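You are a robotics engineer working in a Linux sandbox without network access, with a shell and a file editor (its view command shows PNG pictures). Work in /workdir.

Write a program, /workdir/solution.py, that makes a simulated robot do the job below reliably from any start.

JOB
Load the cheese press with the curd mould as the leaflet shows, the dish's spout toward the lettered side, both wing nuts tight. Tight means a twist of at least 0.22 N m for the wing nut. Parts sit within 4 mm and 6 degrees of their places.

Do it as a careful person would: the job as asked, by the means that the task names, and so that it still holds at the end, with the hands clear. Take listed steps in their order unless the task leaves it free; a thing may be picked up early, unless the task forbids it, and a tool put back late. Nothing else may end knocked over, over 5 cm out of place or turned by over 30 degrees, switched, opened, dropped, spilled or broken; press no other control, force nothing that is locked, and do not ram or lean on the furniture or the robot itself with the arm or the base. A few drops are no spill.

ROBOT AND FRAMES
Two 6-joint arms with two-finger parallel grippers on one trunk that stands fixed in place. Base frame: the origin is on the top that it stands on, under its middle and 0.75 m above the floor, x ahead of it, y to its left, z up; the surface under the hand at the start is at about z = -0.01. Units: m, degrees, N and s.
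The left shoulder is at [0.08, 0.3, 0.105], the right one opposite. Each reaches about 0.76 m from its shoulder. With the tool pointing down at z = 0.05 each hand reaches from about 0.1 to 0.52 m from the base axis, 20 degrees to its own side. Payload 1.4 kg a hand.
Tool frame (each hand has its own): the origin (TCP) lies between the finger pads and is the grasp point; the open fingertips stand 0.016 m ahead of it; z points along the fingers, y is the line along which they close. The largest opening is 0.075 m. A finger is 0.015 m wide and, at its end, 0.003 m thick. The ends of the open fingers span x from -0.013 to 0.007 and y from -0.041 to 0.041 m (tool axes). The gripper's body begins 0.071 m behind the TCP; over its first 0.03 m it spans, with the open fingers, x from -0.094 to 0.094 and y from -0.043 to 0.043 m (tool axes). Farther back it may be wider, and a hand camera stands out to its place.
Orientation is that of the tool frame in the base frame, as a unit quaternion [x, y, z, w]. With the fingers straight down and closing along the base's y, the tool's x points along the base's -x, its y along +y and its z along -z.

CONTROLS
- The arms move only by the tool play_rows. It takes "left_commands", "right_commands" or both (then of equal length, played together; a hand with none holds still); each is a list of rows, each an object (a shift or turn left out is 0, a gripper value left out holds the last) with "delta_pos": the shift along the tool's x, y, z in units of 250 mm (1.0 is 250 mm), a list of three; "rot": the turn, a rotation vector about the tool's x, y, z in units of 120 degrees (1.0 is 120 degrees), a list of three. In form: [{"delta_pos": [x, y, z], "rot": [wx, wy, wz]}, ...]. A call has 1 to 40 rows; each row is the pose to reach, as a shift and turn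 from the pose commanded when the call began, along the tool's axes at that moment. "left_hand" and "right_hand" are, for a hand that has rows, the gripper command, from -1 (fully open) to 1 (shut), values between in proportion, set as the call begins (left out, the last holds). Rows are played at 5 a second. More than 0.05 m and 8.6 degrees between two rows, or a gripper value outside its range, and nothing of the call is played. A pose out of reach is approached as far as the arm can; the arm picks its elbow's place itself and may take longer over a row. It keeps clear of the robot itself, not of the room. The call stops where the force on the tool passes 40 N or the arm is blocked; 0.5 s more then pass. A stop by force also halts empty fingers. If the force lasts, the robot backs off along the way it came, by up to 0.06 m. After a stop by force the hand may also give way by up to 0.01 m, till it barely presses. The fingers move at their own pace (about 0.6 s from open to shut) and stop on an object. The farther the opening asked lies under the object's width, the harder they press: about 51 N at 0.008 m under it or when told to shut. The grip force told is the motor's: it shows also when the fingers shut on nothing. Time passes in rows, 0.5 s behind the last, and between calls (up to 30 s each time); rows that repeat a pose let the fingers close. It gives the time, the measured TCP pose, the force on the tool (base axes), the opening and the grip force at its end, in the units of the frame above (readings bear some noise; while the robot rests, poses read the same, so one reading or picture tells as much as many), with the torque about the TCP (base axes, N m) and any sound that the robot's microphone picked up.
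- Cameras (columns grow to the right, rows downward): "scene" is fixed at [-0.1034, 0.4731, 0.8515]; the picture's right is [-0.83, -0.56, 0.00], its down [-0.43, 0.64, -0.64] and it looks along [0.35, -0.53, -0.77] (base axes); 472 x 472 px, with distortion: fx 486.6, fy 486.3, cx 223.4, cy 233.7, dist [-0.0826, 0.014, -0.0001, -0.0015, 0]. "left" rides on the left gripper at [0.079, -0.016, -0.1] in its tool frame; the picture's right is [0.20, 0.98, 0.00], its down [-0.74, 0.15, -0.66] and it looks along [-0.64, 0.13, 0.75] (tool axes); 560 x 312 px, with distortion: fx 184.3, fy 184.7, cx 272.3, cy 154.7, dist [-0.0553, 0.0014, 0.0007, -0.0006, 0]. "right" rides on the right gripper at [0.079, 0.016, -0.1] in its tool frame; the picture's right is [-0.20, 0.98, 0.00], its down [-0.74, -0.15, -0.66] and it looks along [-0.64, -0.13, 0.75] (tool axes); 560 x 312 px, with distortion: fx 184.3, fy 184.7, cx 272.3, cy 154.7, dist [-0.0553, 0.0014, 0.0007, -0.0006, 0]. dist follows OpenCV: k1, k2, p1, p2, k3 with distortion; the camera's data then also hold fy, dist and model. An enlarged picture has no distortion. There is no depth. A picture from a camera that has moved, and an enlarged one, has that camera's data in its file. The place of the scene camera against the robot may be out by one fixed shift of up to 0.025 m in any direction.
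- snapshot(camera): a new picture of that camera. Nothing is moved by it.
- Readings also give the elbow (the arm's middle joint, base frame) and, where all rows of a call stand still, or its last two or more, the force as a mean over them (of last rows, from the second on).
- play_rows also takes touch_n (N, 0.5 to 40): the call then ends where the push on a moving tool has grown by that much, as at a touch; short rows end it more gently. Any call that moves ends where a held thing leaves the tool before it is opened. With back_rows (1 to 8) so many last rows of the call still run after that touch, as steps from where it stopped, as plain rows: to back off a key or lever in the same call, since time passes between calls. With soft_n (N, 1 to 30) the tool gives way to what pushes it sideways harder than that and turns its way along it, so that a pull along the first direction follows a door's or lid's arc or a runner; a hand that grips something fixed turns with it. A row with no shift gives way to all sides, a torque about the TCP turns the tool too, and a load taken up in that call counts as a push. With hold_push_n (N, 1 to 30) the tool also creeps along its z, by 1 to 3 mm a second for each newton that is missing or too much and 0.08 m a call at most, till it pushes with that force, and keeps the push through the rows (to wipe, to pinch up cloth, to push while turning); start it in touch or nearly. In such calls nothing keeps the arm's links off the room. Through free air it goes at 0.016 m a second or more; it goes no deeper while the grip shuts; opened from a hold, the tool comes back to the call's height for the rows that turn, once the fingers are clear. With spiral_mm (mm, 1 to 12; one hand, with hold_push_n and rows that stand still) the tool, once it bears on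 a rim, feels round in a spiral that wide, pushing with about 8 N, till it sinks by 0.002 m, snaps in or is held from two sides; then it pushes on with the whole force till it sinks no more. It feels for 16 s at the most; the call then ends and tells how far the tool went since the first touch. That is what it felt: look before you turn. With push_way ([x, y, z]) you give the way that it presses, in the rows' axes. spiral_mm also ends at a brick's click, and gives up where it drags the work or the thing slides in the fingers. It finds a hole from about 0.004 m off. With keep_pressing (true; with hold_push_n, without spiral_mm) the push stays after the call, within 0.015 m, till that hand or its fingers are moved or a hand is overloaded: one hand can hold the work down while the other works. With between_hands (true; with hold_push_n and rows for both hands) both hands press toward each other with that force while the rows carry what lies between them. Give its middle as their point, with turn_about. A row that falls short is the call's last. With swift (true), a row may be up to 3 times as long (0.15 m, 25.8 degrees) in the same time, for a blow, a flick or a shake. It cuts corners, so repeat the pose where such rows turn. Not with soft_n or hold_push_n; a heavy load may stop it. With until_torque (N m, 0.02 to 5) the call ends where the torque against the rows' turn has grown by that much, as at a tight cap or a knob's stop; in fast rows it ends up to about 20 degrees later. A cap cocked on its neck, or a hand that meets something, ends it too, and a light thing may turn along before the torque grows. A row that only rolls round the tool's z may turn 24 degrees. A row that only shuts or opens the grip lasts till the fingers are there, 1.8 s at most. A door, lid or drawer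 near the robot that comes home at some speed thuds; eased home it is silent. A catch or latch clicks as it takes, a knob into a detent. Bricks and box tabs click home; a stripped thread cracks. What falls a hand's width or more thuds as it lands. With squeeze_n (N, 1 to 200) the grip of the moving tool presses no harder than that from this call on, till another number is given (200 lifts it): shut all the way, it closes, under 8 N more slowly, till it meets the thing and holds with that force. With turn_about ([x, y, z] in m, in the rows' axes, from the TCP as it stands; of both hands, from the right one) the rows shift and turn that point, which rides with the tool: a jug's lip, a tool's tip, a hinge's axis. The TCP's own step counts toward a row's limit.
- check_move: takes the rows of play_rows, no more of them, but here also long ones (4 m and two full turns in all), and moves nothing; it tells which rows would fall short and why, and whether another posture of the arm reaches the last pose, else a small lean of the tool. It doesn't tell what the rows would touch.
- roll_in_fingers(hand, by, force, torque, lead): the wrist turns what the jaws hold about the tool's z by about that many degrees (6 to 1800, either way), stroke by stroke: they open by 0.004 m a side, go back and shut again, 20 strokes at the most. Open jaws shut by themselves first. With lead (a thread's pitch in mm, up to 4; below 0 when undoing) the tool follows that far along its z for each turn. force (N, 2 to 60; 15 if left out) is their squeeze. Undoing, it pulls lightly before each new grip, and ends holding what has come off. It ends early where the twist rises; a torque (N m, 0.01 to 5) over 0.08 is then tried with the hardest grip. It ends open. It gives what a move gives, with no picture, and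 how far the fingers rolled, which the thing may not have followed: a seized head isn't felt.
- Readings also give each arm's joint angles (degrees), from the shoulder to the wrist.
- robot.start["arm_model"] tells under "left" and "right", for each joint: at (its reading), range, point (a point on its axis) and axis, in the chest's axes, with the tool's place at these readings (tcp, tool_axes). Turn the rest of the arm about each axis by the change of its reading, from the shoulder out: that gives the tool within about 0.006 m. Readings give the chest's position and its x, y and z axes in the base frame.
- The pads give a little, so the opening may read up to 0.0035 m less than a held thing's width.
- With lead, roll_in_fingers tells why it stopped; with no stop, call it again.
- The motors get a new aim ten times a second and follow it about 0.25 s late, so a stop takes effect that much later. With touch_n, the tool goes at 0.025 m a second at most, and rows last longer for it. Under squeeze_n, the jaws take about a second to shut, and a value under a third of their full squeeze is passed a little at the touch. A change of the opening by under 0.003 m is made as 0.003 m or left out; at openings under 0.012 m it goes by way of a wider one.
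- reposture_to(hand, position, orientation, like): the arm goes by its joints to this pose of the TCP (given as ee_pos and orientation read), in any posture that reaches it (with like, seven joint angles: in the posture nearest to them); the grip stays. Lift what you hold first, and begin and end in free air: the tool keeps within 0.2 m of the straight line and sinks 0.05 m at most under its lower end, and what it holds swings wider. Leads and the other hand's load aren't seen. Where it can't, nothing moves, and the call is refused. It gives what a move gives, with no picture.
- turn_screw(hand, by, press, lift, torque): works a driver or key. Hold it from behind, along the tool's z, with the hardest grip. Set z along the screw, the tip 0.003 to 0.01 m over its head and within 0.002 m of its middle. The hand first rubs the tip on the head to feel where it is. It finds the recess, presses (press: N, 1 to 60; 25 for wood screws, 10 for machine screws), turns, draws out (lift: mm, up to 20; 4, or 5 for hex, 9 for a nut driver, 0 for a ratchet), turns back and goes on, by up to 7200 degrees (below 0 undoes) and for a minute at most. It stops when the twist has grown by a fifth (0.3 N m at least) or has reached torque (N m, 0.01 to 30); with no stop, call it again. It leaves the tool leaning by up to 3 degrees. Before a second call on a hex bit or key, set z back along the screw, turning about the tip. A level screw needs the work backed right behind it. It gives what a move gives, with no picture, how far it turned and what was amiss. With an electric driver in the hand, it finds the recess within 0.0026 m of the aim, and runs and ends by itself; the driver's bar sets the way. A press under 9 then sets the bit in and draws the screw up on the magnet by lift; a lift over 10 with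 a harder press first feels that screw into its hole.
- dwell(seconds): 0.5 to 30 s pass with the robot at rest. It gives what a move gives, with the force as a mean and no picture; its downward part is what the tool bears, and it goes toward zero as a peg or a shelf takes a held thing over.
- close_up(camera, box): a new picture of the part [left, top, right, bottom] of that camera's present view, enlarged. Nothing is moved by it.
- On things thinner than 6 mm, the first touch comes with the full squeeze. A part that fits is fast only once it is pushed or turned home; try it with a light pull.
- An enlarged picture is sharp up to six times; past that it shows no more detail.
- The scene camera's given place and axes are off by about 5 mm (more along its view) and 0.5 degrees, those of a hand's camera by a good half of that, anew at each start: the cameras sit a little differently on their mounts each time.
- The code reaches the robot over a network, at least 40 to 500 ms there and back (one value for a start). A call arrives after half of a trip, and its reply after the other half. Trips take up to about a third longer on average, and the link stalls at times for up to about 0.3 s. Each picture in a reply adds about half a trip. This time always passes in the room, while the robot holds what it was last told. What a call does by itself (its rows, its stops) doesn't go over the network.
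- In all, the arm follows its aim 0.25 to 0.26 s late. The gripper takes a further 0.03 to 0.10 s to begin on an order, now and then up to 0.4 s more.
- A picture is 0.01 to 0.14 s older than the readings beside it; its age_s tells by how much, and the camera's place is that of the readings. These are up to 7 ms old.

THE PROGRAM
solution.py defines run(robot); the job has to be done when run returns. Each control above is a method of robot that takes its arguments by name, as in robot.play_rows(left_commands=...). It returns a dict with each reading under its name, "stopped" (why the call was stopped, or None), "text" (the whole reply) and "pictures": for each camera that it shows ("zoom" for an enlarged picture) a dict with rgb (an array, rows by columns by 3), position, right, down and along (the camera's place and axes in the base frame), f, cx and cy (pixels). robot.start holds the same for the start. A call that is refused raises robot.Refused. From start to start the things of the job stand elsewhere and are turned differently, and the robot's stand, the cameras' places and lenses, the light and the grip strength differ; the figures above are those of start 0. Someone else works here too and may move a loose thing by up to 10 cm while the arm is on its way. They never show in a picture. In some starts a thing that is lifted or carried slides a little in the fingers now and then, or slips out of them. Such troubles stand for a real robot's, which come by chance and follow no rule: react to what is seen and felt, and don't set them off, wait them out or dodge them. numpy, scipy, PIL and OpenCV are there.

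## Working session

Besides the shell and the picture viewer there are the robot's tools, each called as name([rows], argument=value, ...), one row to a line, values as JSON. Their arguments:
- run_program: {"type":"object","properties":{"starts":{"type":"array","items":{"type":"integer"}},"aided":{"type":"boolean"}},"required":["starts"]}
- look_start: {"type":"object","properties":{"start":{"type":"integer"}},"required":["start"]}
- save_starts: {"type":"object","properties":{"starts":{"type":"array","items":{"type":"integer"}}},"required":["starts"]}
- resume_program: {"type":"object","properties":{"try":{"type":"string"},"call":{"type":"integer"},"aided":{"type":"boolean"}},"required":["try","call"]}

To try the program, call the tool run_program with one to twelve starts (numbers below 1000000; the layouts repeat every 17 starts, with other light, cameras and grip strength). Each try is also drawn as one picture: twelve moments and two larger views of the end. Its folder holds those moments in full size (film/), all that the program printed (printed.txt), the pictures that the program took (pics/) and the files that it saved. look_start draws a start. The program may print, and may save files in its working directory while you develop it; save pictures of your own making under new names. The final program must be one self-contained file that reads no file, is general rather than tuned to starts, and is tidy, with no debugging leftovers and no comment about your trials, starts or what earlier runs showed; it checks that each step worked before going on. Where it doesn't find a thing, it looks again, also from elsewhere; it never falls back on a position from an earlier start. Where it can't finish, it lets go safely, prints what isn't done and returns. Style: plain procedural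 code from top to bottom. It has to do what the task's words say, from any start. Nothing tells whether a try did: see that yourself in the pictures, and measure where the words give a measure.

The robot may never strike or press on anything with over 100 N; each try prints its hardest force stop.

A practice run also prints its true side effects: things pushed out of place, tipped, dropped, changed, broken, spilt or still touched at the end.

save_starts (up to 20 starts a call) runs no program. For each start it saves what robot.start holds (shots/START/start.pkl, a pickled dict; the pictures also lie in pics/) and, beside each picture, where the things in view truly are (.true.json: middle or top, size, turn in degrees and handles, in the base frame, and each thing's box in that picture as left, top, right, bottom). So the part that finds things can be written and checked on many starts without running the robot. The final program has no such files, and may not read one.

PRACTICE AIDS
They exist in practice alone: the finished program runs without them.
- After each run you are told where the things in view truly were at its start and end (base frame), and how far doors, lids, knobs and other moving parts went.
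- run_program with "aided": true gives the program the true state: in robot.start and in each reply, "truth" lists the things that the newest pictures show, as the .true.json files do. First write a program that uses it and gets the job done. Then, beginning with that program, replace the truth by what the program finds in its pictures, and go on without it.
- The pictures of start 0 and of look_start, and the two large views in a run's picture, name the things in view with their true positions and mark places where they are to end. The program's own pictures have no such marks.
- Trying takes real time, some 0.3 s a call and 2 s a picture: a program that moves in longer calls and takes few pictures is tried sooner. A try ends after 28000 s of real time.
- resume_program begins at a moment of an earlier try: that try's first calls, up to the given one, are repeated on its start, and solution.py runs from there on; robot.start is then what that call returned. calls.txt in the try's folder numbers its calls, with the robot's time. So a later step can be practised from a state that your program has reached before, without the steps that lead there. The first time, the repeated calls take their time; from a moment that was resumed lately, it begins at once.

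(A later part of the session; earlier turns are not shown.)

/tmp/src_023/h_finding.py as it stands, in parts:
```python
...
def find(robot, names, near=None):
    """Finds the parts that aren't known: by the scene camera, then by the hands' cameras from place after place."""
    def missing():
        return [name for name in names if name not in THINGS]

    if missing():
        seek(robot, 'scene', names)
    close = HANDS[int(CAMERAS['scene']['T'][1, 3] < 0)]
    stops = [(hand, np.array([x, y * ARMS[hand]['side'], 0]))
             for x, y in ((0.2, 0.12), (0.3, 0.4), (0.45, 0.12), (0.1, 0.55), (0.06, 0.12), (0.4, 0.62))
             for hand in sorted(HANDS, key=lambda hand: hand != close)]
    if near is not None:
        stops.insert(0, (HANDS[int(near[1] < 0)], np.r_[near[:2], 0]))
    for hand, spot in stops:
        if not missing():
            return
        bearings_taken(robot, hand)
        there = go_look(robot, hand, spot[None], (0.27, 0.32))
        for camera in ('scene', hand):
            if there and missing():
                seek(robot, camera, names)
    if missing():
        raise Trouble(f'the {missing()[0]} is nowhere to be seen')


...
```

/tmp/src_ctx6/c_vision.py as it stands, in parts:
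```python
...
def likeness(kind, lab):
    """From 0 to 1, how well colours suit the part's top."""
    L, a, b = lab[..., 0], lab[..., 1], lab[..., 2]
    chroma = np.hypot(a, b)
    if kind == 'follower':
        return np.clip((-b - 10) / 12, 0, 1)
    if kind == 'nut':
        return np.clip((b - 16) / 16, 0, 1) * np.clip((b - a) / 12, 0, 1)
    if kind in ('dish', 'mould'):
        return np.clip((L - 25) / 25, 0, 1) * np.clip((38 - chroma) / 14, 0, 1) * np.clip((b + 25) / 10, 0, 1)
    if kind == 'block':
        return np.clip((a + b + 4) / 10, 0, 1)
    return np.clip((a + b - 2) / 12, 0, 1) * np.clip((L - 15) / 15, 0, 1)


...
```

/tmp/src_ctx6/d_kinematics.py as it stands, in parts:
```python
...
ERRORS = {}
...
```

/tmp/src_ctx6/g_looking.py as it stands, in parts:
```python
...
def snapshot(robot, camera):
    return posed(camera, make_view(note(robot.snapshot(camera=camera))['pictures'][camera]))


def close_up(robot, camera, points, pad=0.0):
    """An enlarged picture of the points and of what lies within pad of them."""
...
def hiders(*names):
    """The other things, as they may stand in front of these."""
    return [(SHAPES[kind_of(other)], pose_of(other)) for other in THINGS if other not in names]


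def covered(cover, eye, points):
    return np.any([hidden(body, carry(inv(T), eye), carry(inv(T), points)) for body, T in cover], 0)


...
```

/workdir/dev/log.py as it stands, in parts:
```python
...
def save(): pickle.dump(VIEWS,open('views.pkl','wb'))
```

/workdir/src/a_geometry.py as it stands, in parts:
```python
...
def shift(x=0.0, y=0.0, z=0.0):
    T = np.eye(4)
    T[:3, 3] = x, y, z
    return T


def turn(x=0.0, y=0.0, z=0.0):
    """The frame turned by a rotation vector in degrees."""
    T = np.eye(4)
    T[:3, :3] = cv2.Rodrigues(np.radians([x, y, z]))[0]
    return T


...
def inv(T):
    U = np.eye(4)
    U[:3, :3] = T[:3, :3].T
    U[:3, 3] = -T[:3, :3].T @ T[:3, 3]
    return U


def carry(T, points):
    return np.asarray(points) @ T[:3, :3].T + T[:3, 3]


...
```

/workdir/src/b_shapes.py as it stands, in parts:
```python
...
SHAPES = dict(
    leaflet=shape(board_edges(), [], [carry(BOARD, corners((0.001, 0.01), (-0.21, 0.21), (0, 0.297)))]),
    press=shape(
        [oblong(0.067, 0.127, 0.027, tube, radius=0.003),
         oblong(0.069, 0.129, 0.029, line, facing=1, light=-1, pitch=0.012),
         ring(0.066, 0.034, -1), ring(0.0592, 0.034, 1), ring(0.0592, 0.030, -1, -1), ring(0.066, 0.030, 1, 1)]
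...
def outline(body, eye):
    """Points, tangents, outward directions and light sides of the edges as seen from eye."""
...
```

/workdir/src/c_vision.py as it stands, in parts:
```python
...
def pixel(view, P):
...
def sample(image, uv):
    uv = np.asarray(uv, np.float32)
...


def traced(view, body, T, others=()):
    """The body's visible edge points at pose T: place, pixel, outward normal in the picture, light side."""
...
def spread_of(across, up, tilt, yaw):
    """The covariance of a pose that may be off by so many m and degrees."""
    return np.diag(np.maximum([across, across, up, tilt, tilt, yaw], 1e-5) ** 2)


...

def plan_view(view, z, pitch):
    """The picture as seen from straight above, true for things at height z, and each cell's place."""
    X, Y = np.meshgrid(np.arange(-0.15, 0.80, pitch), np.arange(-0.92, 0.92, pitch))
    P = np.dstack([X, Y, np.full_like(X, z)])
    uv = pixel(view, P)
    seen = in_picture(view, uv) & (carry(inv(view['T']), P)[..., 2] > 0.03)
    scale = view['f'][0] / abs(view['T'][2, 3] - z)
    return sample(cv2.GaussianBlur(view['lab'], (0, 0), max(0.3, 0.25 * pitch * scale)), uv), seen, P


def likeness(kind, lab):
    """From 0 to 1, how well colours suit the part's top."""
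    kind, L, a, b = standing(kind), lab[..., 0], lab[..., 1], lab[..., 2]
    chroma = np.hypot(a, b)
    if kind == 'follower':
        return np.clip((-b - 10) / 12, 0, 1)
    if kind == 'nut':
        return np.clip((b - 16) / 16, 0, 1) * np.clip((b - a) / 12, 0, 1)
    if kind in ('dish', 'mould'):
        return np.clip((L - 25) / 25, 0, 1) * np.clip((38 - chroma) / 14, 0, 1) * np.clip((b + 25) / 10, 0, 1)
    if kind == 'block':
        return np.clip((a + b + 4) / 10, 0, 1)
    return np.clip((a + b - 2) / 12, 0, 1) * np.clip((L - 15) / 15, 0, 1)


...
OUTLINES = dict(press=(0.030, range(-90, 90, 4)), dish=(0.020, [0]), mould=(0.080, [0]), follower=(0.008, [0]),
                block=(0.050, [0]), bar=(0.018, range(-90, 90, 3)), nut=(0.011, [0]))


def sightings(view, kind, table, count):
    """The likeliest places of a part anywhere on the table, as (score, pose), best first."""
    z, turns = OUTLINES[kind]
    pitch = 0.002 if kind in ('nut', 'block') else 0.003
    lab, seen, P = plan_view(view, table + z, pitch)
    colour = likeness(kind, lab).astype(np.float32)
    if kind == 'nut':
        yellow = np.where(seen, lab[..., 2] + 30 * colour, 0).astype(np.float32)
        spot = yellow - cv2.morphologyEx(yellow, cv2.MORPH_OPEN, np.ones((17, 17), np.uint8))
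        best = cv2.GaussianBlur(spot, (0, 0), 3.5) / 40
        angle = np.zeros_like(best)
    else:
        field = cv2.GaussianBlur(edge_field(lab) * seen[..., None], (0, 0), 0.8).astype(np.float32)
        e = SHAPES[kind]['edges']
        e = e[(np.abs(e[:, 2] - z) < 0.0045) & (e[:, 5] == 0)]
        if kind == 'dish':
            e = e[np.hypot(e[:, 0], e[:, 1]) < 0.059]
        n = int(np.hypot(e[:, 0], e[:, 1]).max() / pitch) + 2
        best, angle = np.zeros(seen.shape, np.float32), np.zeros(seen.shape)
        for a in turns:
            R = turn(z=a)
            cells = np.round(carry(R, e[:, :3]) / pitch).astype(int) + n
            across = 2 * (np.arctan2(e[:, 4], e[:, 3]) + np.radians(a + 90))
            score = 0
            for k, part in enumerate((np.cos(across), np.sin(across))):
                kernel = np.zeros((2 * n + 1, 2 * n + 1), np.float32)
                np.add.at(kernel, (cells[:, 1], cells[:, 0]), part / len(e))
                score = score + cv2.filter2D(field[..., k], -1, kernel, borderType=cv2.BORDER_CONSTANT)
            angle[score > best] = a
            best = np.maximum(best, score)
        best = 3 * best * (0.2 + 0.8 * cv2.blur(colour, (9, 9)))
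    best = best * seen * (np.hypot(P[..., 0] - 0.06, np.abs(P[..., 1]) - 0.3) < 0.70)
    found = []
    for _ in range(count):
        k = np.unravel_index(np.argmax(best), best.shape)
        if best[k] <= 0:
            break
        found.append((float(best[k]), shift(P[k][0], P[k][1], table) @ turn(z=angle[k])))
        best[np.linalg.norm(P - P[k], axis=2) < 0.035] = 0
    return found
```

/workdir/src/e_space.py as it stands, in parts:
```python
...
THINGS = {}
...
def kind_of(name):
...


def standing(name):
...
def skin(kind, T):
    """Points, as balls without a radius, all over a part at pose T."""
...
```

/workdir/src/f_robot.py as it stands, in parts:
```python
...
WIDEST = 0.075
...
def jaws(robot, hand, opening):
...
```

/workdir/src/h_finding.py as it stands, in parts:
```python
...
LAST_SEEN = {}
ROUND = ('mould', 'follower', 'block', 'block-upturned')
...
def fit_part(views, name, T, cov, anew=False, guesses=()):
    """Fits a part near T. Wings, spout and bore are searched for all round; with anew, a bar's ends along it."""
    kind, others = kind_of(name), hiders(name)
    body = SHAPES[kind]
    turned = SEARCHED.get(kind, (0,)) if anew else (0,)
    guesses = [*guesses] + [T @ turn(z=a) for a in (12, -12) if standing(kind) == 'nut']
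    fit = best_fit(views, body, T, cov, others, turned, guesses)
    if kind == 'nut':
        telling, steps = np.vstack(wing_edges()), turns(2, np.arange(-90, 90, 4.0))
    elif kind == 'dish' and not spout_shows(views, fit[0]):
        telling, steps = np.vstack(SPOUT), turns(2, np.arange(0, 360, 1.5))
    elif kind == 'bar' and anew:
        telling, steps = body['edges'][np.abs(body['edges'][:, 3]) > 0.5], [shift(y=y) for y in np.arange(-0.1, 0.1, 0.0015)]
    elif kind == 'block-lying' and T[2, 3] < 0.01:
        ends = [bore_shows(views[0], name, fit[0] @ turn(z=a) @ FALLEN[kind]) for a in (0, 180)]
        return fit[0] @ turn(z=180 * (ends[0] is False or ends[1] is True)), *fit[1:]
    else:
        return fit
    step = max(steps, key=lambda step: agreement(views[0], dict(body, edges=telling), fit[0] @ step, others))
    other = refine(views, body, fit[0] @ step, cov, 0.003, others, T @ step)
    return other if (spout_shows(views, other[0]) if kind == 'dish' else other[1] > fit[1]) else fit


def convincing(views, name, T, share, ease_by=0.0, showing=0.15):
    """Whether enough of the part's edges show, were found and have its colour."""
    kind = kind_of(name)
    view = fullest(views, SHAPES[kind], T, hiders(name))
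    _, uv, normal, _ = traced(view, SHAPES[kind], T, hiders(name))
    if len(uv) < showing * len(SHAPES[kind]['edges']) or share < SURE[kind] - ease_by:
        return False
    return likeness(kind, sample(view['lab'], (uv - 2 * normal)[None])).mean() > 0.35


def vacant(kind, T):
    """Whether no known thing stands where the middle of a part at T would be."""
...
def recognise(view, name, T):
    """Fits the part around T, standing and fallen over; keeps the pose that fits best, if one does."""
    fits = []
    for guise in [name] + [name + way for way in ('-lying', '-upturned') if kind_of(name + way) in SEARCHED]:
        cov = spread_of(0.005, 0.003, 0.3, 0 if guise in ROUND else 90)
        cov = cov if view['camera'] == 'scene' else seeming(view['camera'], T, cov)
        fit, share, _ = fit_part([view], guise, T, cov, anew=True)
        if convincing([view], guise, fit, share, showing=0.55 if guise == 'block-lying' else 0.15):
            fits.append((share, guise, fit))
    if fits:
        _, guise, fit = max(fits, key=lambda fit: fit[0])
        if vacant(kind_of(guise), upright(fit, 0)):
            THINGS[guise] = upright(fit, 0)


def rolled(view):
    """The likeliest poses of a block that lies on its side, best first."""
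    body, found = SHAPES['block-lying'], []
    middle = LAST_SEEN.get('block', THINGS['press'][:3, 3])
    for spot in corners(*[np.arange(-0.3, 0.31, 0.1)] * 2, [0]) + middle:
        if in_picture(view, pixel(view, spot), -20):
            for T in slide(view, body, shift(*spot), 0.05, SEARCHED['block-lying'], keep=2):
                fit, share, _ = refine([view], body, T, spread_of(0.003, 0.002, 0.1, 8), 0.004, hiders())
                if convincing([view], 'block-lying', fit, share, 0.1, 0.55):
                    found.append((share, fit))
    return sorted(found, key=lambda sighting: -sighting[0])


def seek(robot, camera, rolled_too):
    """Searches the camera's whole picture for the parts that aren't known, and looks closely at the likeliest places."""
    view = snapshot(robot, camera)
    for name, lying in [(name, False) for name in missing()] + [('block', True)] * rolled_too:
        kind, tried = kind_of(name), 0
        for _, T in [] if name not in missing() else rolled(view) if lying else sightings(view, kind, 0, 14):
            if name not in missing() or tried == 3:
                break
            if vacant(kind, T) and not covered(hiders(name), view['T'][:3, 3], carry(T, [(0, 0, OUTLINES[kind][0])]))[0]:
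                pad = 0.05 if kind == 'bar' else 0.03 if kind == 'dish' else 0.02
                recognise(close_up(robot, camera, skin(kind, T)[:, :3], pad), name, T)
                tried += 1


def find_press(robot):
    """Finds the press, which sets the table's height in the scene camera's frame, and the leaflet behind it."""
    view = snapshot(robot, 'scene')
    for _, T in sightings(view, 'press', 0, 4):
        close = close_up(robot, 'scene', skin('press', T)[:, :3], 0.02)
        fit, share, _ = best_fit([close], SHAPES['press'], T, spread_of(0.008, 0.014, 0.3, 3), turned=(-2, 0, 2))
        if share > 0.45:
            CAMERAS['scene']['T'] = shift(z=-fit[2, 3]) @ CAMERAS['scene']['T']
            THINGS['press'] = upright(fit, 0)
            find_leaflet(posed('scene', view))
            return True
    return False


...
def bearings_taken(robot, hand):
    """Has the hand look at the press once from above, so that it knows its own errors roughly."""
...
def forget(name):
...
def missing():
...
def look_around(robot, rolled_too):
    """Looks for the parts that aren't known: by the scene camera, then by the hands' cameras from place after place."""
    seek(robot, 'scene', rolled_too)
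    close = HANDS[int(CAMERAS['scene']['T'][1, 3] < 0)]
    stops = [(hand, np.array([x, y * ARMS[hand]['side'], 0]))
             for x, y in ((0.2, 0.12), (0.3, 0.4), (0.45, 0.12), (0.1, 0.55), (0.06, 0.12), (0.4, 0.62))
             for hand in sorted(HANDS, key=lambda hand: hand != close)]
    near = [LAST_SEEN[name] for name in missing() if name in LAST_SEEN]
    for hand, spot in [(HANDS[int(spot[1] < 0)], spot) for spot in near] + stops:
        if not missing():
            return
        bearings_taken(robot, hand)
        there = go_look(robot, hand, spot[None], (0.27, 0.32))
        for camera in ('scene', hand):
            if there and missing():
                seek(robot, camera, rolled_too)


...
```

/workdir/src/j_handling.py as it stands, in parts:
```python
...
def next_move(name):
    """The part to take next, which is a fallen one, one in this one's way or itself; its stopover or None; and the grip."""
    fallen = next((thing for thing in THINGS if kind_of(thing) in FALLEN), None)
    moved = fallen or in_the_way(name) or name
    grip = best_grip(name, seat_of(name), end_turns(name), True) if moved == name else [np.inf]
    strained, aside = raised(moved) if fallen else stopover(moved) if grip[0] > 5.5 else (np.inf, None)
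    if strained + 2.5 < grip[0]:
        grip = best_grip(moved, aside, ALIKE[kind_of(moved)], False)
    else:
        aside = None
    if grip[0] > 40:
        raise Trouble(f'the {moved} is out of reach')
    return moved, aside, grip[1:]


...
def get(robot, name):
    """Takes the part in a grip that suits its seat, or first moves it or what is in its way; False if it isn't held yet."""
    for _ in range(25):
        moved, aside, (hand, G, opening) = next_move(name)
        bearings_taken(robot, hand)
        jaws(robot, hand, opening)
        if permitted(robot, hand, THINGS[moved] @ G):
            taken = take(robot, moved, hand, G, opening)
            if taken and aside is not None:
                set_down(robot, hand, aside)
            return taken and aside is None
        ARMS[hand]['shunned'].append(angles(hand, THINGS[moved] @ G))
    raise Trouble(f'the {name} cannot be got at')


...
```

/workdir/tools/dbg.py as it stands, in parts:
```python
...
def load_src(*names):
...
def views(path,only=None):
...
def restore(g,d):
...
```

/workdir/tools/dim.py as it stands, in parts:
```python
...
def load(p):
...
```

```bash
cd /workdir && awk -F'[][]' '$2>405 && $2<702' runs/032_start21/log.txt | grep -vE "bore_shows|recognise .*\[\]|share 0\.[0-3]|permitted|jaws .* 0N|observe.*False|best_grip block-|raised|forget" | cut -c1-150 | uniq | head -60
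```

```text
[ 413.2]   settle right off 0.5 [-0.4 -0.1 -0.4  0.   0.2 -0. ]
[ 413.2]    fit_part #76 block share 0.71 step [-1.5 -1.7 -0.2 -0.2  0.  -0.1]
[ 413.2]   observe block True [-197.9 -301.5   -0.1] y-6.0 t0.0
[ 415.2]   jaws right 0.000 -> 0.0467 51N call 169
[ 417.7]   glide right True miss [ 0.3  1.4 -1.4  0.7  0.1 -0.1] F[ 0.  0. -3.]
[ 417.7]    fit_part #77 block share 0.74 step [ 0.3  0.3  0.2  1.2 -0.4 -0. ]
[ 417.7]   check_hold True part [-196.  -299.3   38.6] y-6.2 t1.9
[ 417.7]  take block True
[ 417.7]  lookout [19.9  2.1  0.   0.  -0.  -0. ]
[ 420.8]   note STOP stopped in row 4 (right hand): the held thing left the tool; the commanded pose is now the measured one | time: 420.8 left_ee_pos
[ 421.7]   steady stopped in row 4 (right hand): the held thing left the tool; the commanded pose is now the measured one
[ 422.6] TROUBLE the right arm was stopped
[ 428.5]  travel right q[-130.   12.   67.   82.   90.    0.] miss [ 1.7  2.1  8.  -1.3  1.   0.1]
[ 442.9]  travel right q[-90.  12.  99.  78.  62.  72.] miss [ 0.5 -1.5 -2.8 -0.1  0.3  0.4]
[ 442.9]   fit_part #83 block-lying share 0.51 step [ 2.1 -7.3  4.7  0.   0.1  7.5]
[ 463.3]  travel right q[-130.   12.   67.   82.   90.    0.] miss [ 2.1  1.1  6.8 -0.9  0.3 -0.2]
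[ 474.1]  travel left q[ -1. -21. 130.  80.  61.  72.] miss [-1.4  1.5 -1.9  0.3  0.8  0.4]
[ 496.3]  travel left q[-130.   12.   67.   82.   90.    0.] miss [ 0.8  0.2  1.3  0.2 -0.  -0.1]
[ 507.1]  travel right q[ 23. -15. 119.  79.  71.  82.] miss [ 1.4  0.4 -2.8 -0.3  0.4  0.1]
[ 531.6]  travel right q[-130.   12.   67.   82.   90.    0.] miss [-0.4 -0.8 -1.1 -0.2 -0.   0.1]
[ 538.4]  travel left q[-74.   6. 116.  80.  56.  54.] miss [ 0.2  0.1 -0.3  0.1  0.4  0.2]
[ 538.4]   fit_part #113 block-lying share 0.50 step [47.1  7.  14.9 -5.8 -2.8 94.1]
[ 538.4]  recognise left block [('block-lying', '[253.1 423.    0. ] y94.2 t0.0')]
[ 557.4]   travel left q[-55.  11. 102.  84.  72.  35.] miss [ 0.9 -2.   0.8 -0.4 -0.2 -0.1]
[ 557.4]    fit_part #114 block-lying share 0.50 step [ 24.4  32.2 -19.5   7.1  -4.2   0. ]
[ 557.4]   observe block-lying True [ -7.6 689.8  -2.4] y89.2 t0.1
[ 559.3]    glide left True miss [ 0.7  0.1  0.9 -0.3  0.   0.3] F[-3. -3. -1.]
[ 559.3]   settle left off 0.9 [ 0.7  0.1  0.9 -0.3  0.   0.3]
[ 559.3]  take block-lying False
[ 567.6]  travel left q[-55.  12.  96.  81.  80.  32.] miss [ 0.2 -0.5  0.6 -0.2  0.1 -0.1]
[ 567.6]   fit_part #129 block-lying share 0.49 step [15.9  1.   5.8 -2.1 -2.4  0.5]
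[ 567.6]  recognise left block [('block-lying', '[339.9 379.1   0. ] y95.3 t0.0')]
[ 586.8]   travel left q[-39.  23.  93.  78.  63.  49.] miss [-0.9  0.5 -0.1  0.6 -0.1 -0.4]
[ 586.8]  take block-lying False
[ 595.4]  travel left q[-49.  18.  94.  78.  66.  52.] miss [-1.1 -1.7 -1.3 -0.9  0.4  0.5]
[ 595.4]   fit_part #141 block-lying share 0.58 step [ 2.2  1.3  0.5  0.1 -0.4  3.9]
[ 595.4]   fit_part #142 block-lying share 0.50 step [ 5.5  0.7 -0.7 -0.6  0.1 95.5]
[ 595.4]  recognise left block [('block-lying', '[389.5 440.7   0. ] y95.5 t0.0')]
[ 609.3]   travel left q[-42.  38.  68.  84.  63.  47.] miss [ 0.1 -0.1  1.6  0.5 -0.3 -0.1]
[ 609.3]  take block-lying False
[ 617.9]  travel left q[-43.  27.  74.  80.  73.  60.] miss [ 0.2 -0.2 -3.  -0.5 -0.1  0.1]
[ 617.9]   fit_part #157 block-lying share 0.52 step [-0.6 -0.8  2.3 -2.1 -0.7  0.1]
[ 617.9]  recognise left block [('block-lying', '[392.4 393.    0. ] y95.0 t0.0')]
[ 636.1]   travel left q[-36.  34.  76.  82.  61.  53.] miss [-0.8 -1.6  1.5  0.4  0.2 -0.6]
[ 636.1]  take block-lying False
[ 644.6]  travel left q[-44.  27.  80.  80.  65.  57.] miss [ 0.3  1.2 -2.6 -0.6  0.3  0.5]
[ 644.6]   fit_part #169 block-lying share 0.57 step [ 8.9 15.7  5.   1.8 -0.2  4.3]
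[ 644.6]   fit_part #172 block-lying share 0.45 step [-2.8 -1.2  2.2 -2.2 -0.2  0.4]
[ 644.6]   fit_part #173 block-lying share 0.46 step [ 6.5  0.4 21.4 -1.9 -3.5  0.2]
[ 644.6]   fit_part #174 block-lying share 0.48 step [-4.4 -1.  -1.8 -0.3  6.1 89.8]
[ 644.6]  recognise left block [('block-lying', '[343.6 389.    0. ] y-174.7 t0.0')]
[ 671.5]   travel left q[-23. -22. 131.  25.  79. -14.] miss [-0.9 -0.4  1.2  0.1 -0.1 -0. ]
[ 671.5]  take block-lying False
[ 685.4]  travel left q[ 12.  21.  89.  76. 117. -60.] miss [-0.2 -1.4  0.  -0.6 -0.1  0.2]
[ 701.9]  travel left q[ 55.   8.  95.  78.  94. -20.] miss [-0.3  1.5 -0.8  0.6  0.4 -0.2]
[ 701.9]   fit_part #194 block-lying share 0.41 step [15.2 43.9 11.6 -3.2 -1.1 81.9]
[ 701.9]   fit_part #197 block share 0.64 step [  3.6 -62.1  12.2  -2.4  -1.1  -5. ]
[ 701.9]   fit_part #197 block-lying share 0.48 step [ 1.5 -0.6  3.3 -1.4 -0.4  0.6]
[ 701.9]  recognise left block [('block', '[699.4  61.6   0. ] y76.1 t0.0')]
[ 701.9]  best_grip block inf left b-45 o70
```

```bash
cd /workdir && awk -F'[][]' '$2>440 && $2<445' runs/032_start21/log.txt | grep fit_part | cut -c1-70 | paste - - | cut -c1-150; python3 tools/show.py 032_start21 83 84 85 113 141 197 -c 3 -s 0.7
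```

```text
[ 442.9]   fit_part #83 block share 0.25 step [-0.9  1.9 -1.2 -0.   0.	[ 442.9]   fit_part #83 block-lying share 0.51 step [ 2.1 -7.3  4.7  0
[ 442.9]   fit_part #84 block share 0.10 step [ 0.3  4.4 -0.9 -0.   0.	[ 442.9]   fit_part #84 block-lying share 0.22 step [ -5.6  -7.6   2.5
[ 442.9]   fit_part #85 block share 0.10 step [-2.7 -1.1 -0.4 -0.  -0.	[ 442.9]   fit_part #85 block-lying share 0.13 step [  2.    0.1   0.6
[ 442.9]   fit_part #87 block share 0.15 step [-1.3 -3.7 -1.   0.1 -0.	[ 442.9]   fit_part #87 block-lying share 0.17 step [-9.1  5.3  7.8 -0
[ 442.9]   fit_part #88 block share 0.00 step [0. 0. 0. 0. 0. 0.]	[ 442.9]   fit_part #88 block-lying share 0.00 step [0. 0. 0. 0. 0. 0.
[ 442.9]   fit_part #89 block share 0.10 step [ 2.3 14.6  6.2  2.   0.	[ 442.9]   fit_part #89 block-lying share 0.23 step [18.  20.5  5.9  2
(330, 330, 3)
```

View /tmp/a.png

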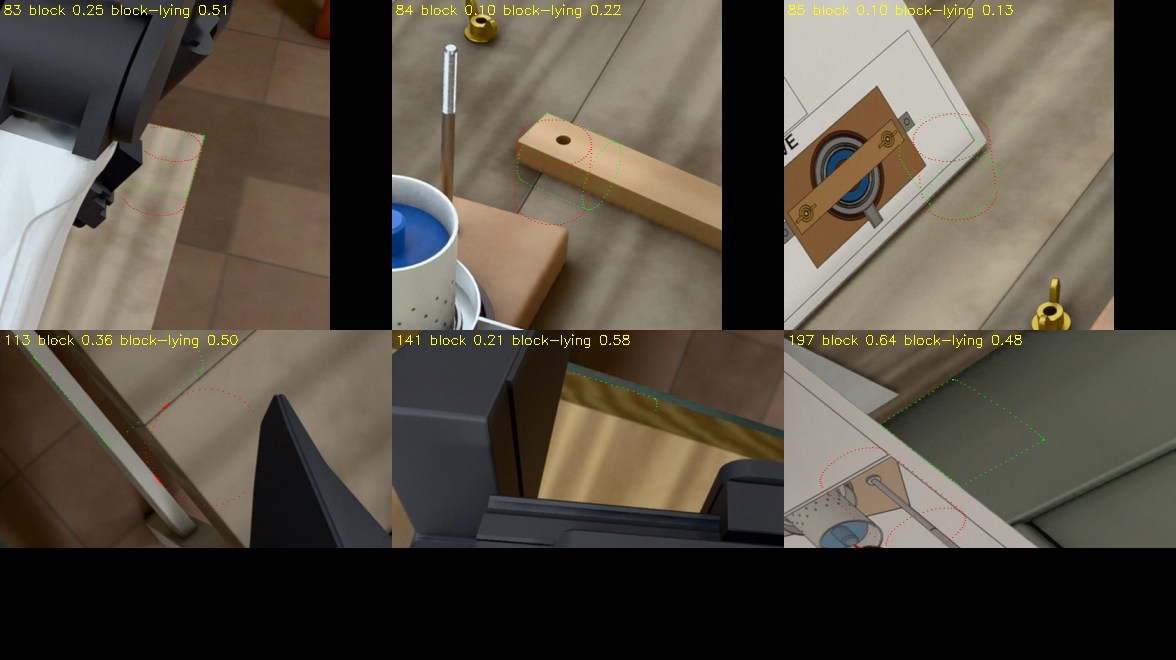

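```bash
cd /workdir && python3 tools/show.py 032_start21 78 82 86 -c 3
```

```text
(472, 472, 3)
```

View /tmp/a.png

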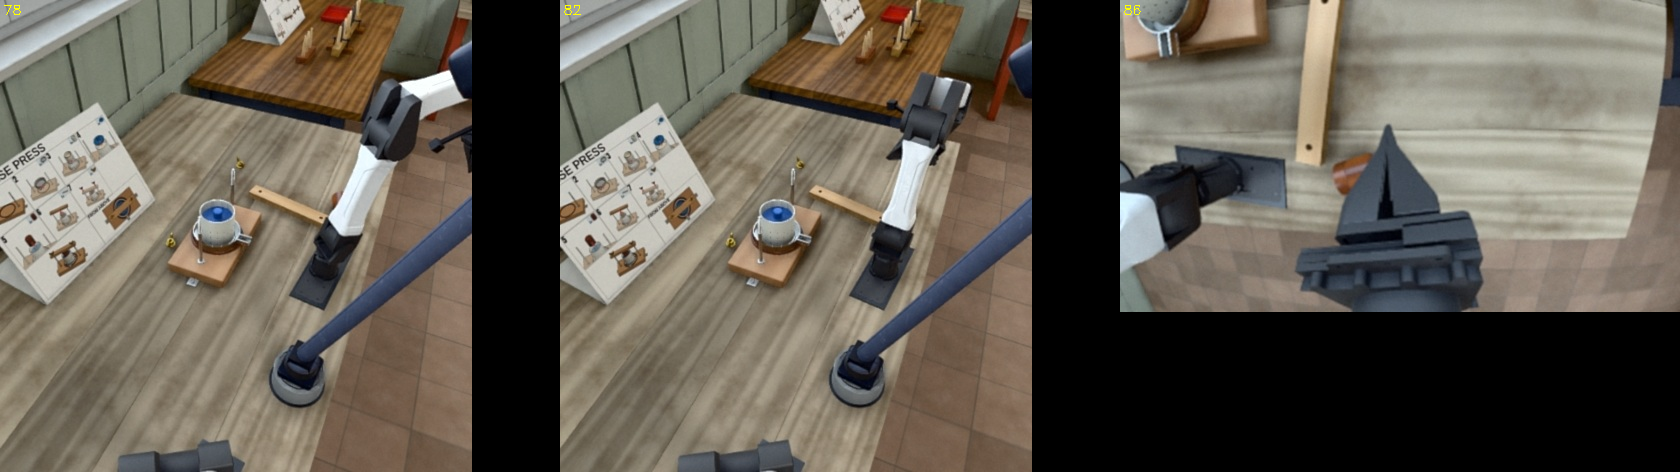

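```bash
cd /workdir && cat > /tmp/t.py <<'E'
import sys,time;sys.path.insert(0,'/workdir/tools')
from dbg import *
g=load_src();globals().update({k:v for k,v in g.items() if k not in('mm',)});R=[]
for r in sorted(glob.glob('/workdir/runs/027_start*')+glob.glob('/workdir/runs/03[02]_start*')):
    V=pickle.load(open(r+'/views.pkl','rb'));pick={}
    for n,d in enumerate(V):
        tr=[np.array(t['centre'][:2])+d['errors']['mean'][:2] for t in d['truth'] or [] if 'pressure' in t['name']]
        for f in d['fits']:
            if f[0].startswith('block') and f[4]>.55 and f[3][2,3]<.01 and tr and np.linalg.norm(tr[0]-f[3][:2,3])<.02: pick.setdefault((d['tag'],f[0]),(n,f))
    V=views(r,[n for n,f in pick.values()])
    for (tag,name),(n,f) in pick.items():
        v=dict(V[n]['view'],T=f[5]);c=carry(f[3],(0,0,.025));e=v['T'][:3,:2].T
        a=np.linspace(0,6.28,24);ringp=np.c_[np.cos(a),np.sin(a)]@e
        I=np.median(sample(v['lab'],pixel(v,c+np.array([.008,.014,.019])[:,None,None]*ringp)).reshape(-1,3),0)
        O=np.median(sample(v['lab'],pixel(v,c+np.array([.042])[:,None,None]*ringp)).reshape(-1,3),0)
        R.append(np.r_[I,O,tag=='scene'])
R=np.array(R);np.save('/tmp/R.npy',R);print(len(R))
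P=lambda x:np.percentile(x,[0,5,50,95,100]).round(2)
for k,n in enumerate('L a b Lo ao bo'.split()): print(n,P(R[:,k]))
for nm,f in (('a/(L+16)',lambda X:X[:,1]/(X[:,0]+16)),('(a+b/2)/(L+16)',lambda X:(X[:,1]+X[:,2]/2)/(X[:,0]+16))):
    print(nm,P(f(R[:,:3])),P(f(R[:,3:6])),P(f(R[:,:3])-f(R[:,3:6])))
E
python3 /tmp/t.py
```

```text
71
L [13.58 17.44 33.57 51.3  53.18]
a [ 2.11  6.41 14.26 20.04 23.15]
b [ 0.79  7.7  20.83 33.02 35.14]
Lo [27.86 28.7  41.81 56.67 63.43]
ao [-3.15 -1.07  4.62  8.97  9.53]
bo [ 0.24  1.72  6.41 15.67 17.12]
a/(L+16) [0.03 0.11 0.32 0.45 0.48] [-0.05 -0.02  0.07  0.17  0.18] [0.02 0.06 0.22 0.38 0.43]
(a+b/2)/(L+16) [0.09 0.18 0.55 0.74 0.78] [0.02 0.04 0.13 0.26 0.3 ] [-0.01  0.1   0.41  0.58  0.66]
```

```bash
cd /workdir && python3 - <<'E'
import sys;sys.path.insert(0,'tools');from sub import *
sub('src/c_vision.py',
('''    kind, L, a, b = standing(kind), lab[..., 0], lab[..., 1], lab[..., 2]
''','''    L, a, b = lab[..., 0], lab[..., 1], lab[..., 2]
'''),
('''    if kind == 'nut':
        return np.clip((b - 16)''','''    if standing(kind) == 'nut':
        return np.clip((b - 16)'''),
('''    if kind == 'block':
        return''','''    if kind == 'block-lying':
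        return np.clip((redness(lab) - 20) / 20, 0, 1)
    if standing(kind) == 'block':
        return'''),
('''def likeness(kind, lab):''','''def redness(lab):
    return 100 * (lab[..., 1] + lab[..., 2] / 2) / (lab[..., 0] + 16)


def likeness(kind, lab):'''),
('''nut=(0.011, [0]))
''','''nut=(0.011, [0]))
OUTLINES['block-lying'] = (0.024, [0])
'''),
('''def sightings(view, kind, table, count):''','''def sightings(view, kind, count):'''),
('''    z, turns = OUTLINES[kind]''','''    z, turned = OUTLINES[kind]'''),
("for a in turns:","for a in turned:"),
("plan_view(view, table + z, pitch)","plan_view(view, z, pitch)"),
("shift(P[k][0], P[k][1], table)","shift(*P[k][:2])"),
('''    if kind == 'nut':
        yellow = np.where(seen, lab[..., 2] + 30 * colour, 0).astype(np.float32)
        spot = yellow - cv2.morphologyEx(yellow, cv2.MORPH_OPEN, np.ones((17, 17), np.uint8))
        best = cv2.GaussianBlur(spot, (0, 0), 3.5) / 40
''','''    if kind in ('nut', 'block-lying'):
        tint, cells = (lab[..., 2] + 30 * colour, 17) if kind == 'nut' else (redness(lab), 29)
        tint = np.where(seen, tint, 0).astype(np.float32)
        best = cv2.GaussianBlur(cv2.morphologyEx(tint, cv2.MORPH_TOPHAT, np.ones((cells, cells), np.uint8)), (0, 0), 3.5)
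'''),
('''    """The likeliest places of a part anywhere on the table, as (score, pose), best first."""''','''    """The likeliest poses of a part anywhere on the table, best first."""'''),
("found.append((float(best[k]), shift(*P[k][:2]) @ turn(z=angle[k])))","found.append(shift(*P[k][:2]) @ turn(z=angle[k]))"),
("best = 3 * best * (0.2","best = best * (0.2"))
cut('src/h_finding.py','def rolled(','def find_press(','''def seek(robot, camera, rolled_too):
    """Searches the camera's whole picture for the parts that aren't known, and looks closely at the likeliest places."""
    view = snapshot(robot, camera)
    for name, kind in [(name, kind_of(name)) for name in missing()] + [('block', 'block-lying')] * rolled_too:
        top, pad = [(0, 0, OUTLINES[kind][0])], dict(bar=0.05, dish=0.03).get(kind, 0.02)
        places = [T for T in (sightings(view, kind, 20) if name in missing() else [])
                  if vacant(kind, T) and not covered(hiders(), view['T'][:3, 3], carry(T, top))[0]]
        for T in places[:3]:
            if name in missing():
                recognise(close_up(robot, camera, skin(kind, T)[:, :3], pad), name, T)


''')
sub('src/h_finding.py',("for _, T in sightings(view, 'press', 0, 4):","for T in sightings(view, 'press', 4):"),
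("""    near = [LAST_SEEN[name] for name in missing() if name in LAST_SEEN]
""","""    near = [LAST_SEEN[name] + step for name in missing() if name in LAST_SEEN
            for step in ((0, 0, 0), (-0.07, 0.06, 0), (-0.07, -0.06, 0), (0.08, 0, 0))]
"""),
("""        bearings_taken(robot, hand)
        there = go_look""","""        bearings_taken(robot, hand)
        jaws(robot, hand, WIDEST)
        there = go_look"""),
("""    if len(uv) < showing * len(SHAPES[kind]['edges']) or""","""    whole = len(outline(SHAPES[kind], carry(inv(T), view['T'][:3, 3]))[0])
    if len(uv) < max(showing * whole, 0.15 * len(SHAPES[kind]['edges'])) or"""),
("showing=0.15):","showing=0.0):"),
("showing=0.55 if guise == 'block-lying' else 0.15)","showing=0.5)"),
("cov = spread_of(0.005, 0.003, 0.3, 0 if guise in ROUND else 90)","cov = spread_of(0.008 if guise == 'block-lying' else 0.005, 0.003, 0.3, 0 if guise in ROUND else 90)"))
sub('src/j_handling.py',("""    if grip[0] > 40:
""","""    if grip[0] > 40:
        forget(moved)
"""))
E
cat > tools/ev_fallen.py <<'E'
import sys,time;sys.path.insert(0,'/workdir/tools')
from dbg import *
g=load_src();globals().update({k:v for k,v in g.items() if k not in('mm',)})
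for r in sorted(glob.glob('/workdir/runs/029_start*')+glob.glob('/workdir/runs/030_start*'))+['/workdir/runs/032_start21']:
    V=pickle.load(open(r+'/views.pkl','rb'));ns=[];out=[]
    for n,d in enumerate(V):
        t=[t for t in d['truth'] or [] if 'pressure' in t['name'] and 60<t['tilt']<150]
        if d['view']['dist'] is not None and t: ns.append((n,t[0]))
    ns=ns[:1]+ns[-3:];V=views(r,[n for n,_ in ns])
    for n,t in dict(ns).items():
        d=V[n];restore(g,d);v=d['view'];[THINGS.pop(k) for k in list(THINGS) if 'block' in k]
        S=[T for T in sightings(v,'block-lying',20) if vacant('block-lying',T) and not covered(hiders(),v['T'][:3,3],carry(T,[(0,0,.024)]))[0]]
        out.append('%s#%d %s'%(d['tag'],n,[round(1e3*np.linalg.norm(T[:2,3]-t['centre'][:2]-ERRORS['mean'][:2])) for T in S[:3]]))
    print(r[-11:],' '.join(out))
for r in sorted(glob.glob('/workdir/runs/027_start*')+glob.glob('/workdir/runs/032_start*')):
    V=views(r,[]);out=[]
    for n,d in enumerate(V[:60]):
        for name,T,cov,fit,share,VT in d['fits']:
            if name not in d['things'] and name in V[n+1]['things'] and name!='press':
                restore(g,d);v=dict(d['view'],T=VT,lab=np.zeros(cv2.imdecode(d['rgb'],1).shape));k=kind_of(name)
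                x=len(traced(v,SHAPES[k],fit,hiders(name))[0])/len(outline(SHAPES[k],carry(inv(fit),VT[:3,3]))[0])
                if x<.7: out.append('%s %s %.2f'%(d['tag'],k,x))
    if out: print(r[-11:],out)
E
python3 tools/ev_fallen.py
```

```text
/029_start0 right#20 [587, 12, 551] left#31 [19, 558, 964] right#37 [908, 873, 41] scene#38 [15, 604, 599]
029_start12 right#37 [12, 25, 254] left#47 [683, 685, 686] right#52 [21, 56, 15] scene#53 [14, 843, 819]
029_start15 right#22 [583, 554, 13] left#33 [20, 18, 130] right#39 [410] scene#40 [415, 22, 453]
/029_start2 right#21 [11, 27, 425] left#32 [18, 29, 203] right#38 [] scene#39 [20, 522, 20]
/029_start4 right#21 [380, 409, 351] right#32 [1356, 979, 1392] right#38 [417, 370, 753] scene#39 [380, 485, 523]
/029_start6 right#22 [713, 775, 762] left#30 [15, 30, 22] right#35 [30, 16, 709] scene#36 [16, 30, 745]
/029_start8 right#31 [22, 15, 237] left#42 [248, 292, 180] right#47 [10, 587, 532] scene#48 [499, 568, 490]
/029_start9 
/030_start0 scene#36 [18, 348, 322]
030_start12 right#38 [10, 271, 30] right#54 [807, 813, 799] scene#64 [18, 910, 520] scene#69 [910, 19, 520]
030_start13 right#20 [8, 28, 309] right#25 [298, 360, 384] scene#26 [19, 338, 1111] scene#27 [19, 338, 1114]
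030_start14 right#17 [1035, 999, 1070] right#22 [169, 177]
030_start15 right#22 [586, 562, 611] right#27 [161, 20, 96] scene#28 [453, 20, 352] scene#29 [455, 19, 988]
/030_start2 right#21 [4, 34, 33] scene#108 [5, 35, 491] left#115 [408, 794, 650] scene#120 [7, 34, 491]
/030_start3 right#20 [18, 329, 26] scene#26 [1385, 13, 1300] scene#27 [1383, 13, 1273] scene#41 [1330, 18, 1397]
/030_start4 right#20 [411, 440, 1154]
/030_start6 
/030_start7 right#21 [529, 551, 570] scene#27 [602, 583, 566] scene#28 [602, 582, 565] scene#37 [602, 583, 546]
032_start21 scene#78 [319, 24, 331] scene#189 [310, 31, 322] left#193 [90, 70, 121] scene#198 [310, 322, 31]
027_start16 ['scene bar 0.67', 'scene nut 0.61', 'right nut 0.58']
027_start17 ['scene dish 0.69']
027_start23 ['scene bar 0.59', 'left follower 0.29']
027_start24 ['scene block 0.41']
027_start27 ['scene dish 0.67', 'scene mould 0.46']
027_start30 ['scene bar 0.63', 'scene follower 0.48']
027_start32 ['scene block 0.61']
032_start29 ['scene nut 0.42']
032_start33 ['right nut 0.64', 'scene block 0.39']
```

```bash
cd /workdir && python3 - <<'E'
import sys;sys.path.insert(0,'tools');from sub import *
sub('src/c_vision.py',("(redness(lab), 29)","(redness(lab), 41)"),("np.uint8)), (0, 0), 3.5)","np.uint8)), (0, 0), cells / 5)"))
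sub('src/h_finding.py',("showing=0.5)","showing=0.35)"),
("""        for T in places[:3]:
""","""        places.sort(key=lambda T: name in LAST_SEEN and np.linalg.norm(T[:3, 3] - LAST_SEEN[name]) > 0.25 + 0.2 * (kind != 'block-lying'))
        for T in places[:3]:
"""))
sub('src/h_finding.py',("""        places.sort(key=lambda T: name in LAST_SEEN and np.linalg.norm(T[:3, 3] - LAST_SEEN[name]) > 0.25 + 0.2 * (kind != 'block-lying'))
        for T in places[:3]:
""","""        near = [T for T in places[3:] if name in LAST_SEEN and np.linalg.norm(T[:3, 3] - LAST_SEEN[name]) < 0.2]
        for T in places[:3] + near[:1]:
"""))
E
python3 tools/ev_fallen.py | head -19; awk -F'[][]' '$2>190 && $2<400' runs/032_start1/log.txt | grep -E "sink|stir|ease|TROUB|best_grip|seated|take|stopover" | cut -c1-140
```

```text
/029_start0 right#20 [565, 11, 585] left#31 [621, 593, 649] right#37 [920, 955, 885] scene#38 [657, 692, 624]
029_start12 right#37 [8, 38, 28] left#47 [733, 682, 685] right#52 [21, 16, 56] scene#53 [10, 833, 634]
029_start15 right#22 [597, 570, 616] left#33 [12, 24, 438] right#39 [409, 970, 941] scene#40 [10, 440, 401]
/029_start2 right#21 [6, 439, 36] left#32 [16, 522, 493] right#38 [] scene#39 [988, 1014, 573]
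/029_start4 right#21 [379, 408, 395] right#32 [984, 1368, 1404] right#38 [367, 276, 240] scene#39 [404, 291, 319]
/029_start6 right#22 [763, 752, 742] left#30 [8, 667, 35] right#35 [15, 711, 713] scene#36 [8, 739, 759]
/029_start8 right#31 [10, 364, 348] left#42 [158, 169, 159] right#47 [580, 538, 724] scene#48 [720, 490, 497]
/029_start9 
/030_start0 scene#36 [348, 328, 366]
030_start12 right#38 [4, 38, 637] right#54 [821, 811, 796] scene#64 [4, 901, 593] scene#69 [901, 653, 513]
030_start13 right#20 [6, 587, 552] right#25 [312, 318, 325] scene#26 [9, 474, 608] scene#27 [9, 474, 615]
030_start14 right#17 [1030, 1040, 1041] right#22 [172, 158, 168]
030_start15 right#22 [602, 577, 618] right#27 [31, 158, 107] scene#28 [443, 11, 388] scene#29 [443, 385, 11]
/030_start2 right#21 [9, 44, 27] scene#108 [4, 35, 588] left#115 [415, 384, 772] scene#120 [4, 1025, 1052]
/030_start3 right#20 [11, 41, 26] scene#26 [1441, 1411, 1272] scene#27 [1441, 1411, 1382] scene#41 [1397, 1364, 1330]
/030_start4 right#20 [455, 410, 456]
/030_start6 
/030_start7 right#21 [513, 519, 528] scene#27 [602, 583, 566] scene#28 [603, 582, 565] scene#37 [602, 583, 566]
032_start21 scene#78 [344, 321, 359] scene#189 [337, 314, 352] left#193 [83, 64, 110] scene#198 [337, 314, 352]
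[ 202.5]   ease left miss [ 1.2 -0.6  4.5 -0.2 -0.5  0. ] F[ 0. -1.  0.]
[ 210.5]   stir [ 1.7 -1.2  3.3 -0.1 -0.6  0.1] F[-4.  1.  2.]
[ 224.2]   stir [ 1.5 -1.6  3.2 -0.3 -0.7  0.3] F[-4.  0.  2.]
[ 224.2]  sink False lifted 3.2 of 6
[ 252.0]   ease left miss [ 1.2  0.3  4.  -0.1 -0.6  0. ] F[ 0. -0.  1.]
[ 260.1]   stir [ 1.2 -1.1  2.9 -0.2 -0.5  0.2] F[-3.  2.  0.]
[ 273.8]   stir [ 0.9 -1.   2.8 -0.3 -0.4  0.4] F[-3.  1.  2.]
[ 273.8]  sink False lifted 2.8 of 6
[ 289.9]   ease left miss [ 1.6 -0.3  4.1 -0.1 -0.4 -0. ] F[-1. -0.  2.]
[ 297.9]   stir [ 2.4 -2.2  3.1 -0.5 -0.6  0.1] F[-3.  1.  2.]
[ 311.6]   stir [ 1.9 -2.1  3.5 -0.5 -0.8 -0. ] F[-2.  1.  2.]
[ 311.6]  sink False lifted 3.5 of 6
[ 313.9] TROUBLE the dish does not go into its place
[ 343.2]  best_grip dish 3.8 left b10 o16
[ 361.4]  take dish True
```

```bash
cd /workdir && python3 - <<'E'
import sys;sys.path.insert(0,'tools');from sub import *
sub('src/c_vision.py',("(redness(lab), 41)","(redness(lab), 35)"),("def sightings(view, kind, count):","def sightings(view, kind, count, near=None):"),
("anywhere on the table, best first.","anywhere on the table, best first; those near a given place count for more."),
("""    found = []
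    for _ in range(count):""","""    if near is not None:
        best = best * (0.3 + np.exp(-np.sum((P - near) ** 2, 2) / 0.25 ** 2))
    found = []
    for _ in range(count):"""))
sub('src/h_finding.py',("""        near = [T for T in places[3:] if name in LAST_SEEN and np.linalg.norm(T[:3, 3] - LAST_SEEN[name]) < 0.2]
        for T in places[:3] + near[:1]:
""","""        for T in places[:3]:
"""),("sightings(view, kind, 20)","sightings(view, kind, 20, LAST_SEEN.get(name))"))
sub('tools/ev_fallen.py',("sightings(v,'block-lying',20)","sightings(v,'block-lying',20,next(e['things']['block'][:3,3] for e in V if 'block' in e['things']))"))
E
python3 tools/ev_fallen.py 2>/dev/null | head -19 | cut -c1-125; awk -F'[][]' '$2>110 && $2<420' runs/032_start1/log.txt | grep -E "sink|TROUB|best_grip|seated|take|stopover|check_hold|sight_press" | cut -c1-150 | sed -n '1,14p;$p'; grep -h "sink.* of 6" runs/0{27,32}_*/log.txt | awk '{printf "%s %s, ", $(NF-4),$(NF-2)}'
```

```text
/029_start0 right#20 [12, 30, 43] left#31 [14, 603, 630] right#37 [24, 40, 52] scene#38 [13, 37, 23]
029_start12 right#37 [11, 42, 25] left#47 [228, 217, 211] right#52 [25, 12, 61] scene#53 [12, 45, 25]
029_start15 right#22 [10, 25, 34] left#33 [15, 21, 49] right#39 [406, 362, 313] scene#40 [10, 30, 32]
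/029_start2 right#21 [4, 35, 36] left#32 [13, 44, 188] right#38 [] scene#39 [8, 29, 43]
/029_start4 right#21 [102, 120, 145] right#32 [981, 1365, 1401] right#38 [268, 206, 234] scene#39 [161, 181, 205]
/029_start6 right#22 [765, 753, 719] left#30 [10, 39, 34] right#35 [21, 19, 22] scene#36 [11, 36, 27]
/029_start8 right#31 [7, 41, 40] left#42 [159, 172, 148] right#47 [7, 39, 31] scene#48 [95, 197, 66]
/029_start9 
/030_start0 scene#36 [15, 178, 283]
030_start12 right#38 [8, 43, 30] right#54 [819, 811, 802] scene#64 [12, 23, 36] scene#69 [14, 25, 40]
030_start13 right#20 [3, 39, 35] right#25 [301, 309, 318] scene#26 [9, 26, 36] scene#27 [9, 26, 36]
030_start14 right#17 [578, 553, 594] right#22 [174, 159, 170]
030_start15 right#22 [9, 27, 39] right#27 [24, 105, 154] scene#28 [11, 44, 28] scene#29 [11, 28, 44]
/030_start2 right#21 [1, 36, 37] scene#108 [4, 35, 33] left#115 [238, 411, 423] scene#120 [6, 30, 38]
/030_start3 right#20 [16, 26, 22] scene#26 [11, 29, 44] scene#27 [11, 29, 37] scene#41 [221, 10, 237]
/030_start4 right#20 [138, 161, 181]
/030_start6 
/030_start7 right#21 [5, 31, 37] scene#27 [15, 22, 49] scene#28 [15, 22, 49] scene#37 [15, 22, 49]
032_start21 scene#78 [114, 135, 164] scene#189 [115, 137, 31] left#193 [80, 62, 107] scene#198 [117, 32, 139]
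[ 130.7]  check_hold True part [-2.4  0.4 60.3] y-179.8 t0.6
[ 130.7]  sight_press True [-0.3  0.4  0.2 -1.2 -1.7  4.3]
[ 134.4]  check_hold True part [-1.5  0.3 44.8] y180.0 t0.7
[ 134.4]  sight_press True [-0.1  0.4  0.4 -1.3 -1.5  4.5]
[ 141.0]  check_hold True part [-0.7  0.2 38.5] y-179.9 t0.3
[ 141.0]  sight_press True [-0.   0.4  1.4 -2.3 -1.5  4.2]
[ 157.7]  check_hold True part [ 0.   0.6 37.2] y180.0 t0.1
[ 157.7]  sight_press True [-0.1  0.4  1.7 -2.6 -1.5  4.2]
[ 186.0]  sink False lifted 2.7 of 6
[ 189.8]  check_hold True part [ 1.8 -1.4 65.7] y179.7 t0.5
[ 189.8]  sight_press True [-0.5  0.5  1.7 -2.6 -1.6  4.4]
[ 193.0]  check_hold True part [ 0.   0.  47.2] y179.8 t0.0
[ 193.0]  sight_press True [-0.4  0.4  1.8 -2.7 -1.5  4.2]
[ 195.8]  check_hold True part [-0.   0.4 37. ] y-179.8 t0.3
[ 412.2]  best_grip mould 0.4 left b-5 o20
True 2.5, True 1.3, True 0.9, True 1.9, True 1.3, True 2.3, True 2.4, True -0.3, True 2.2, True 2.0, True 1.4, True 0.3, False 2.7, False 3.2, False 2.8, False 3.5, True -0.2, True 1.5, True 1.8, False 3.8, True 2.1, True 1.4, True 2.3, True 1.1, True 1.3, True 2.0, True 2.3, False 3.8, True 1.5, True 2.0, True -0.4, 
```

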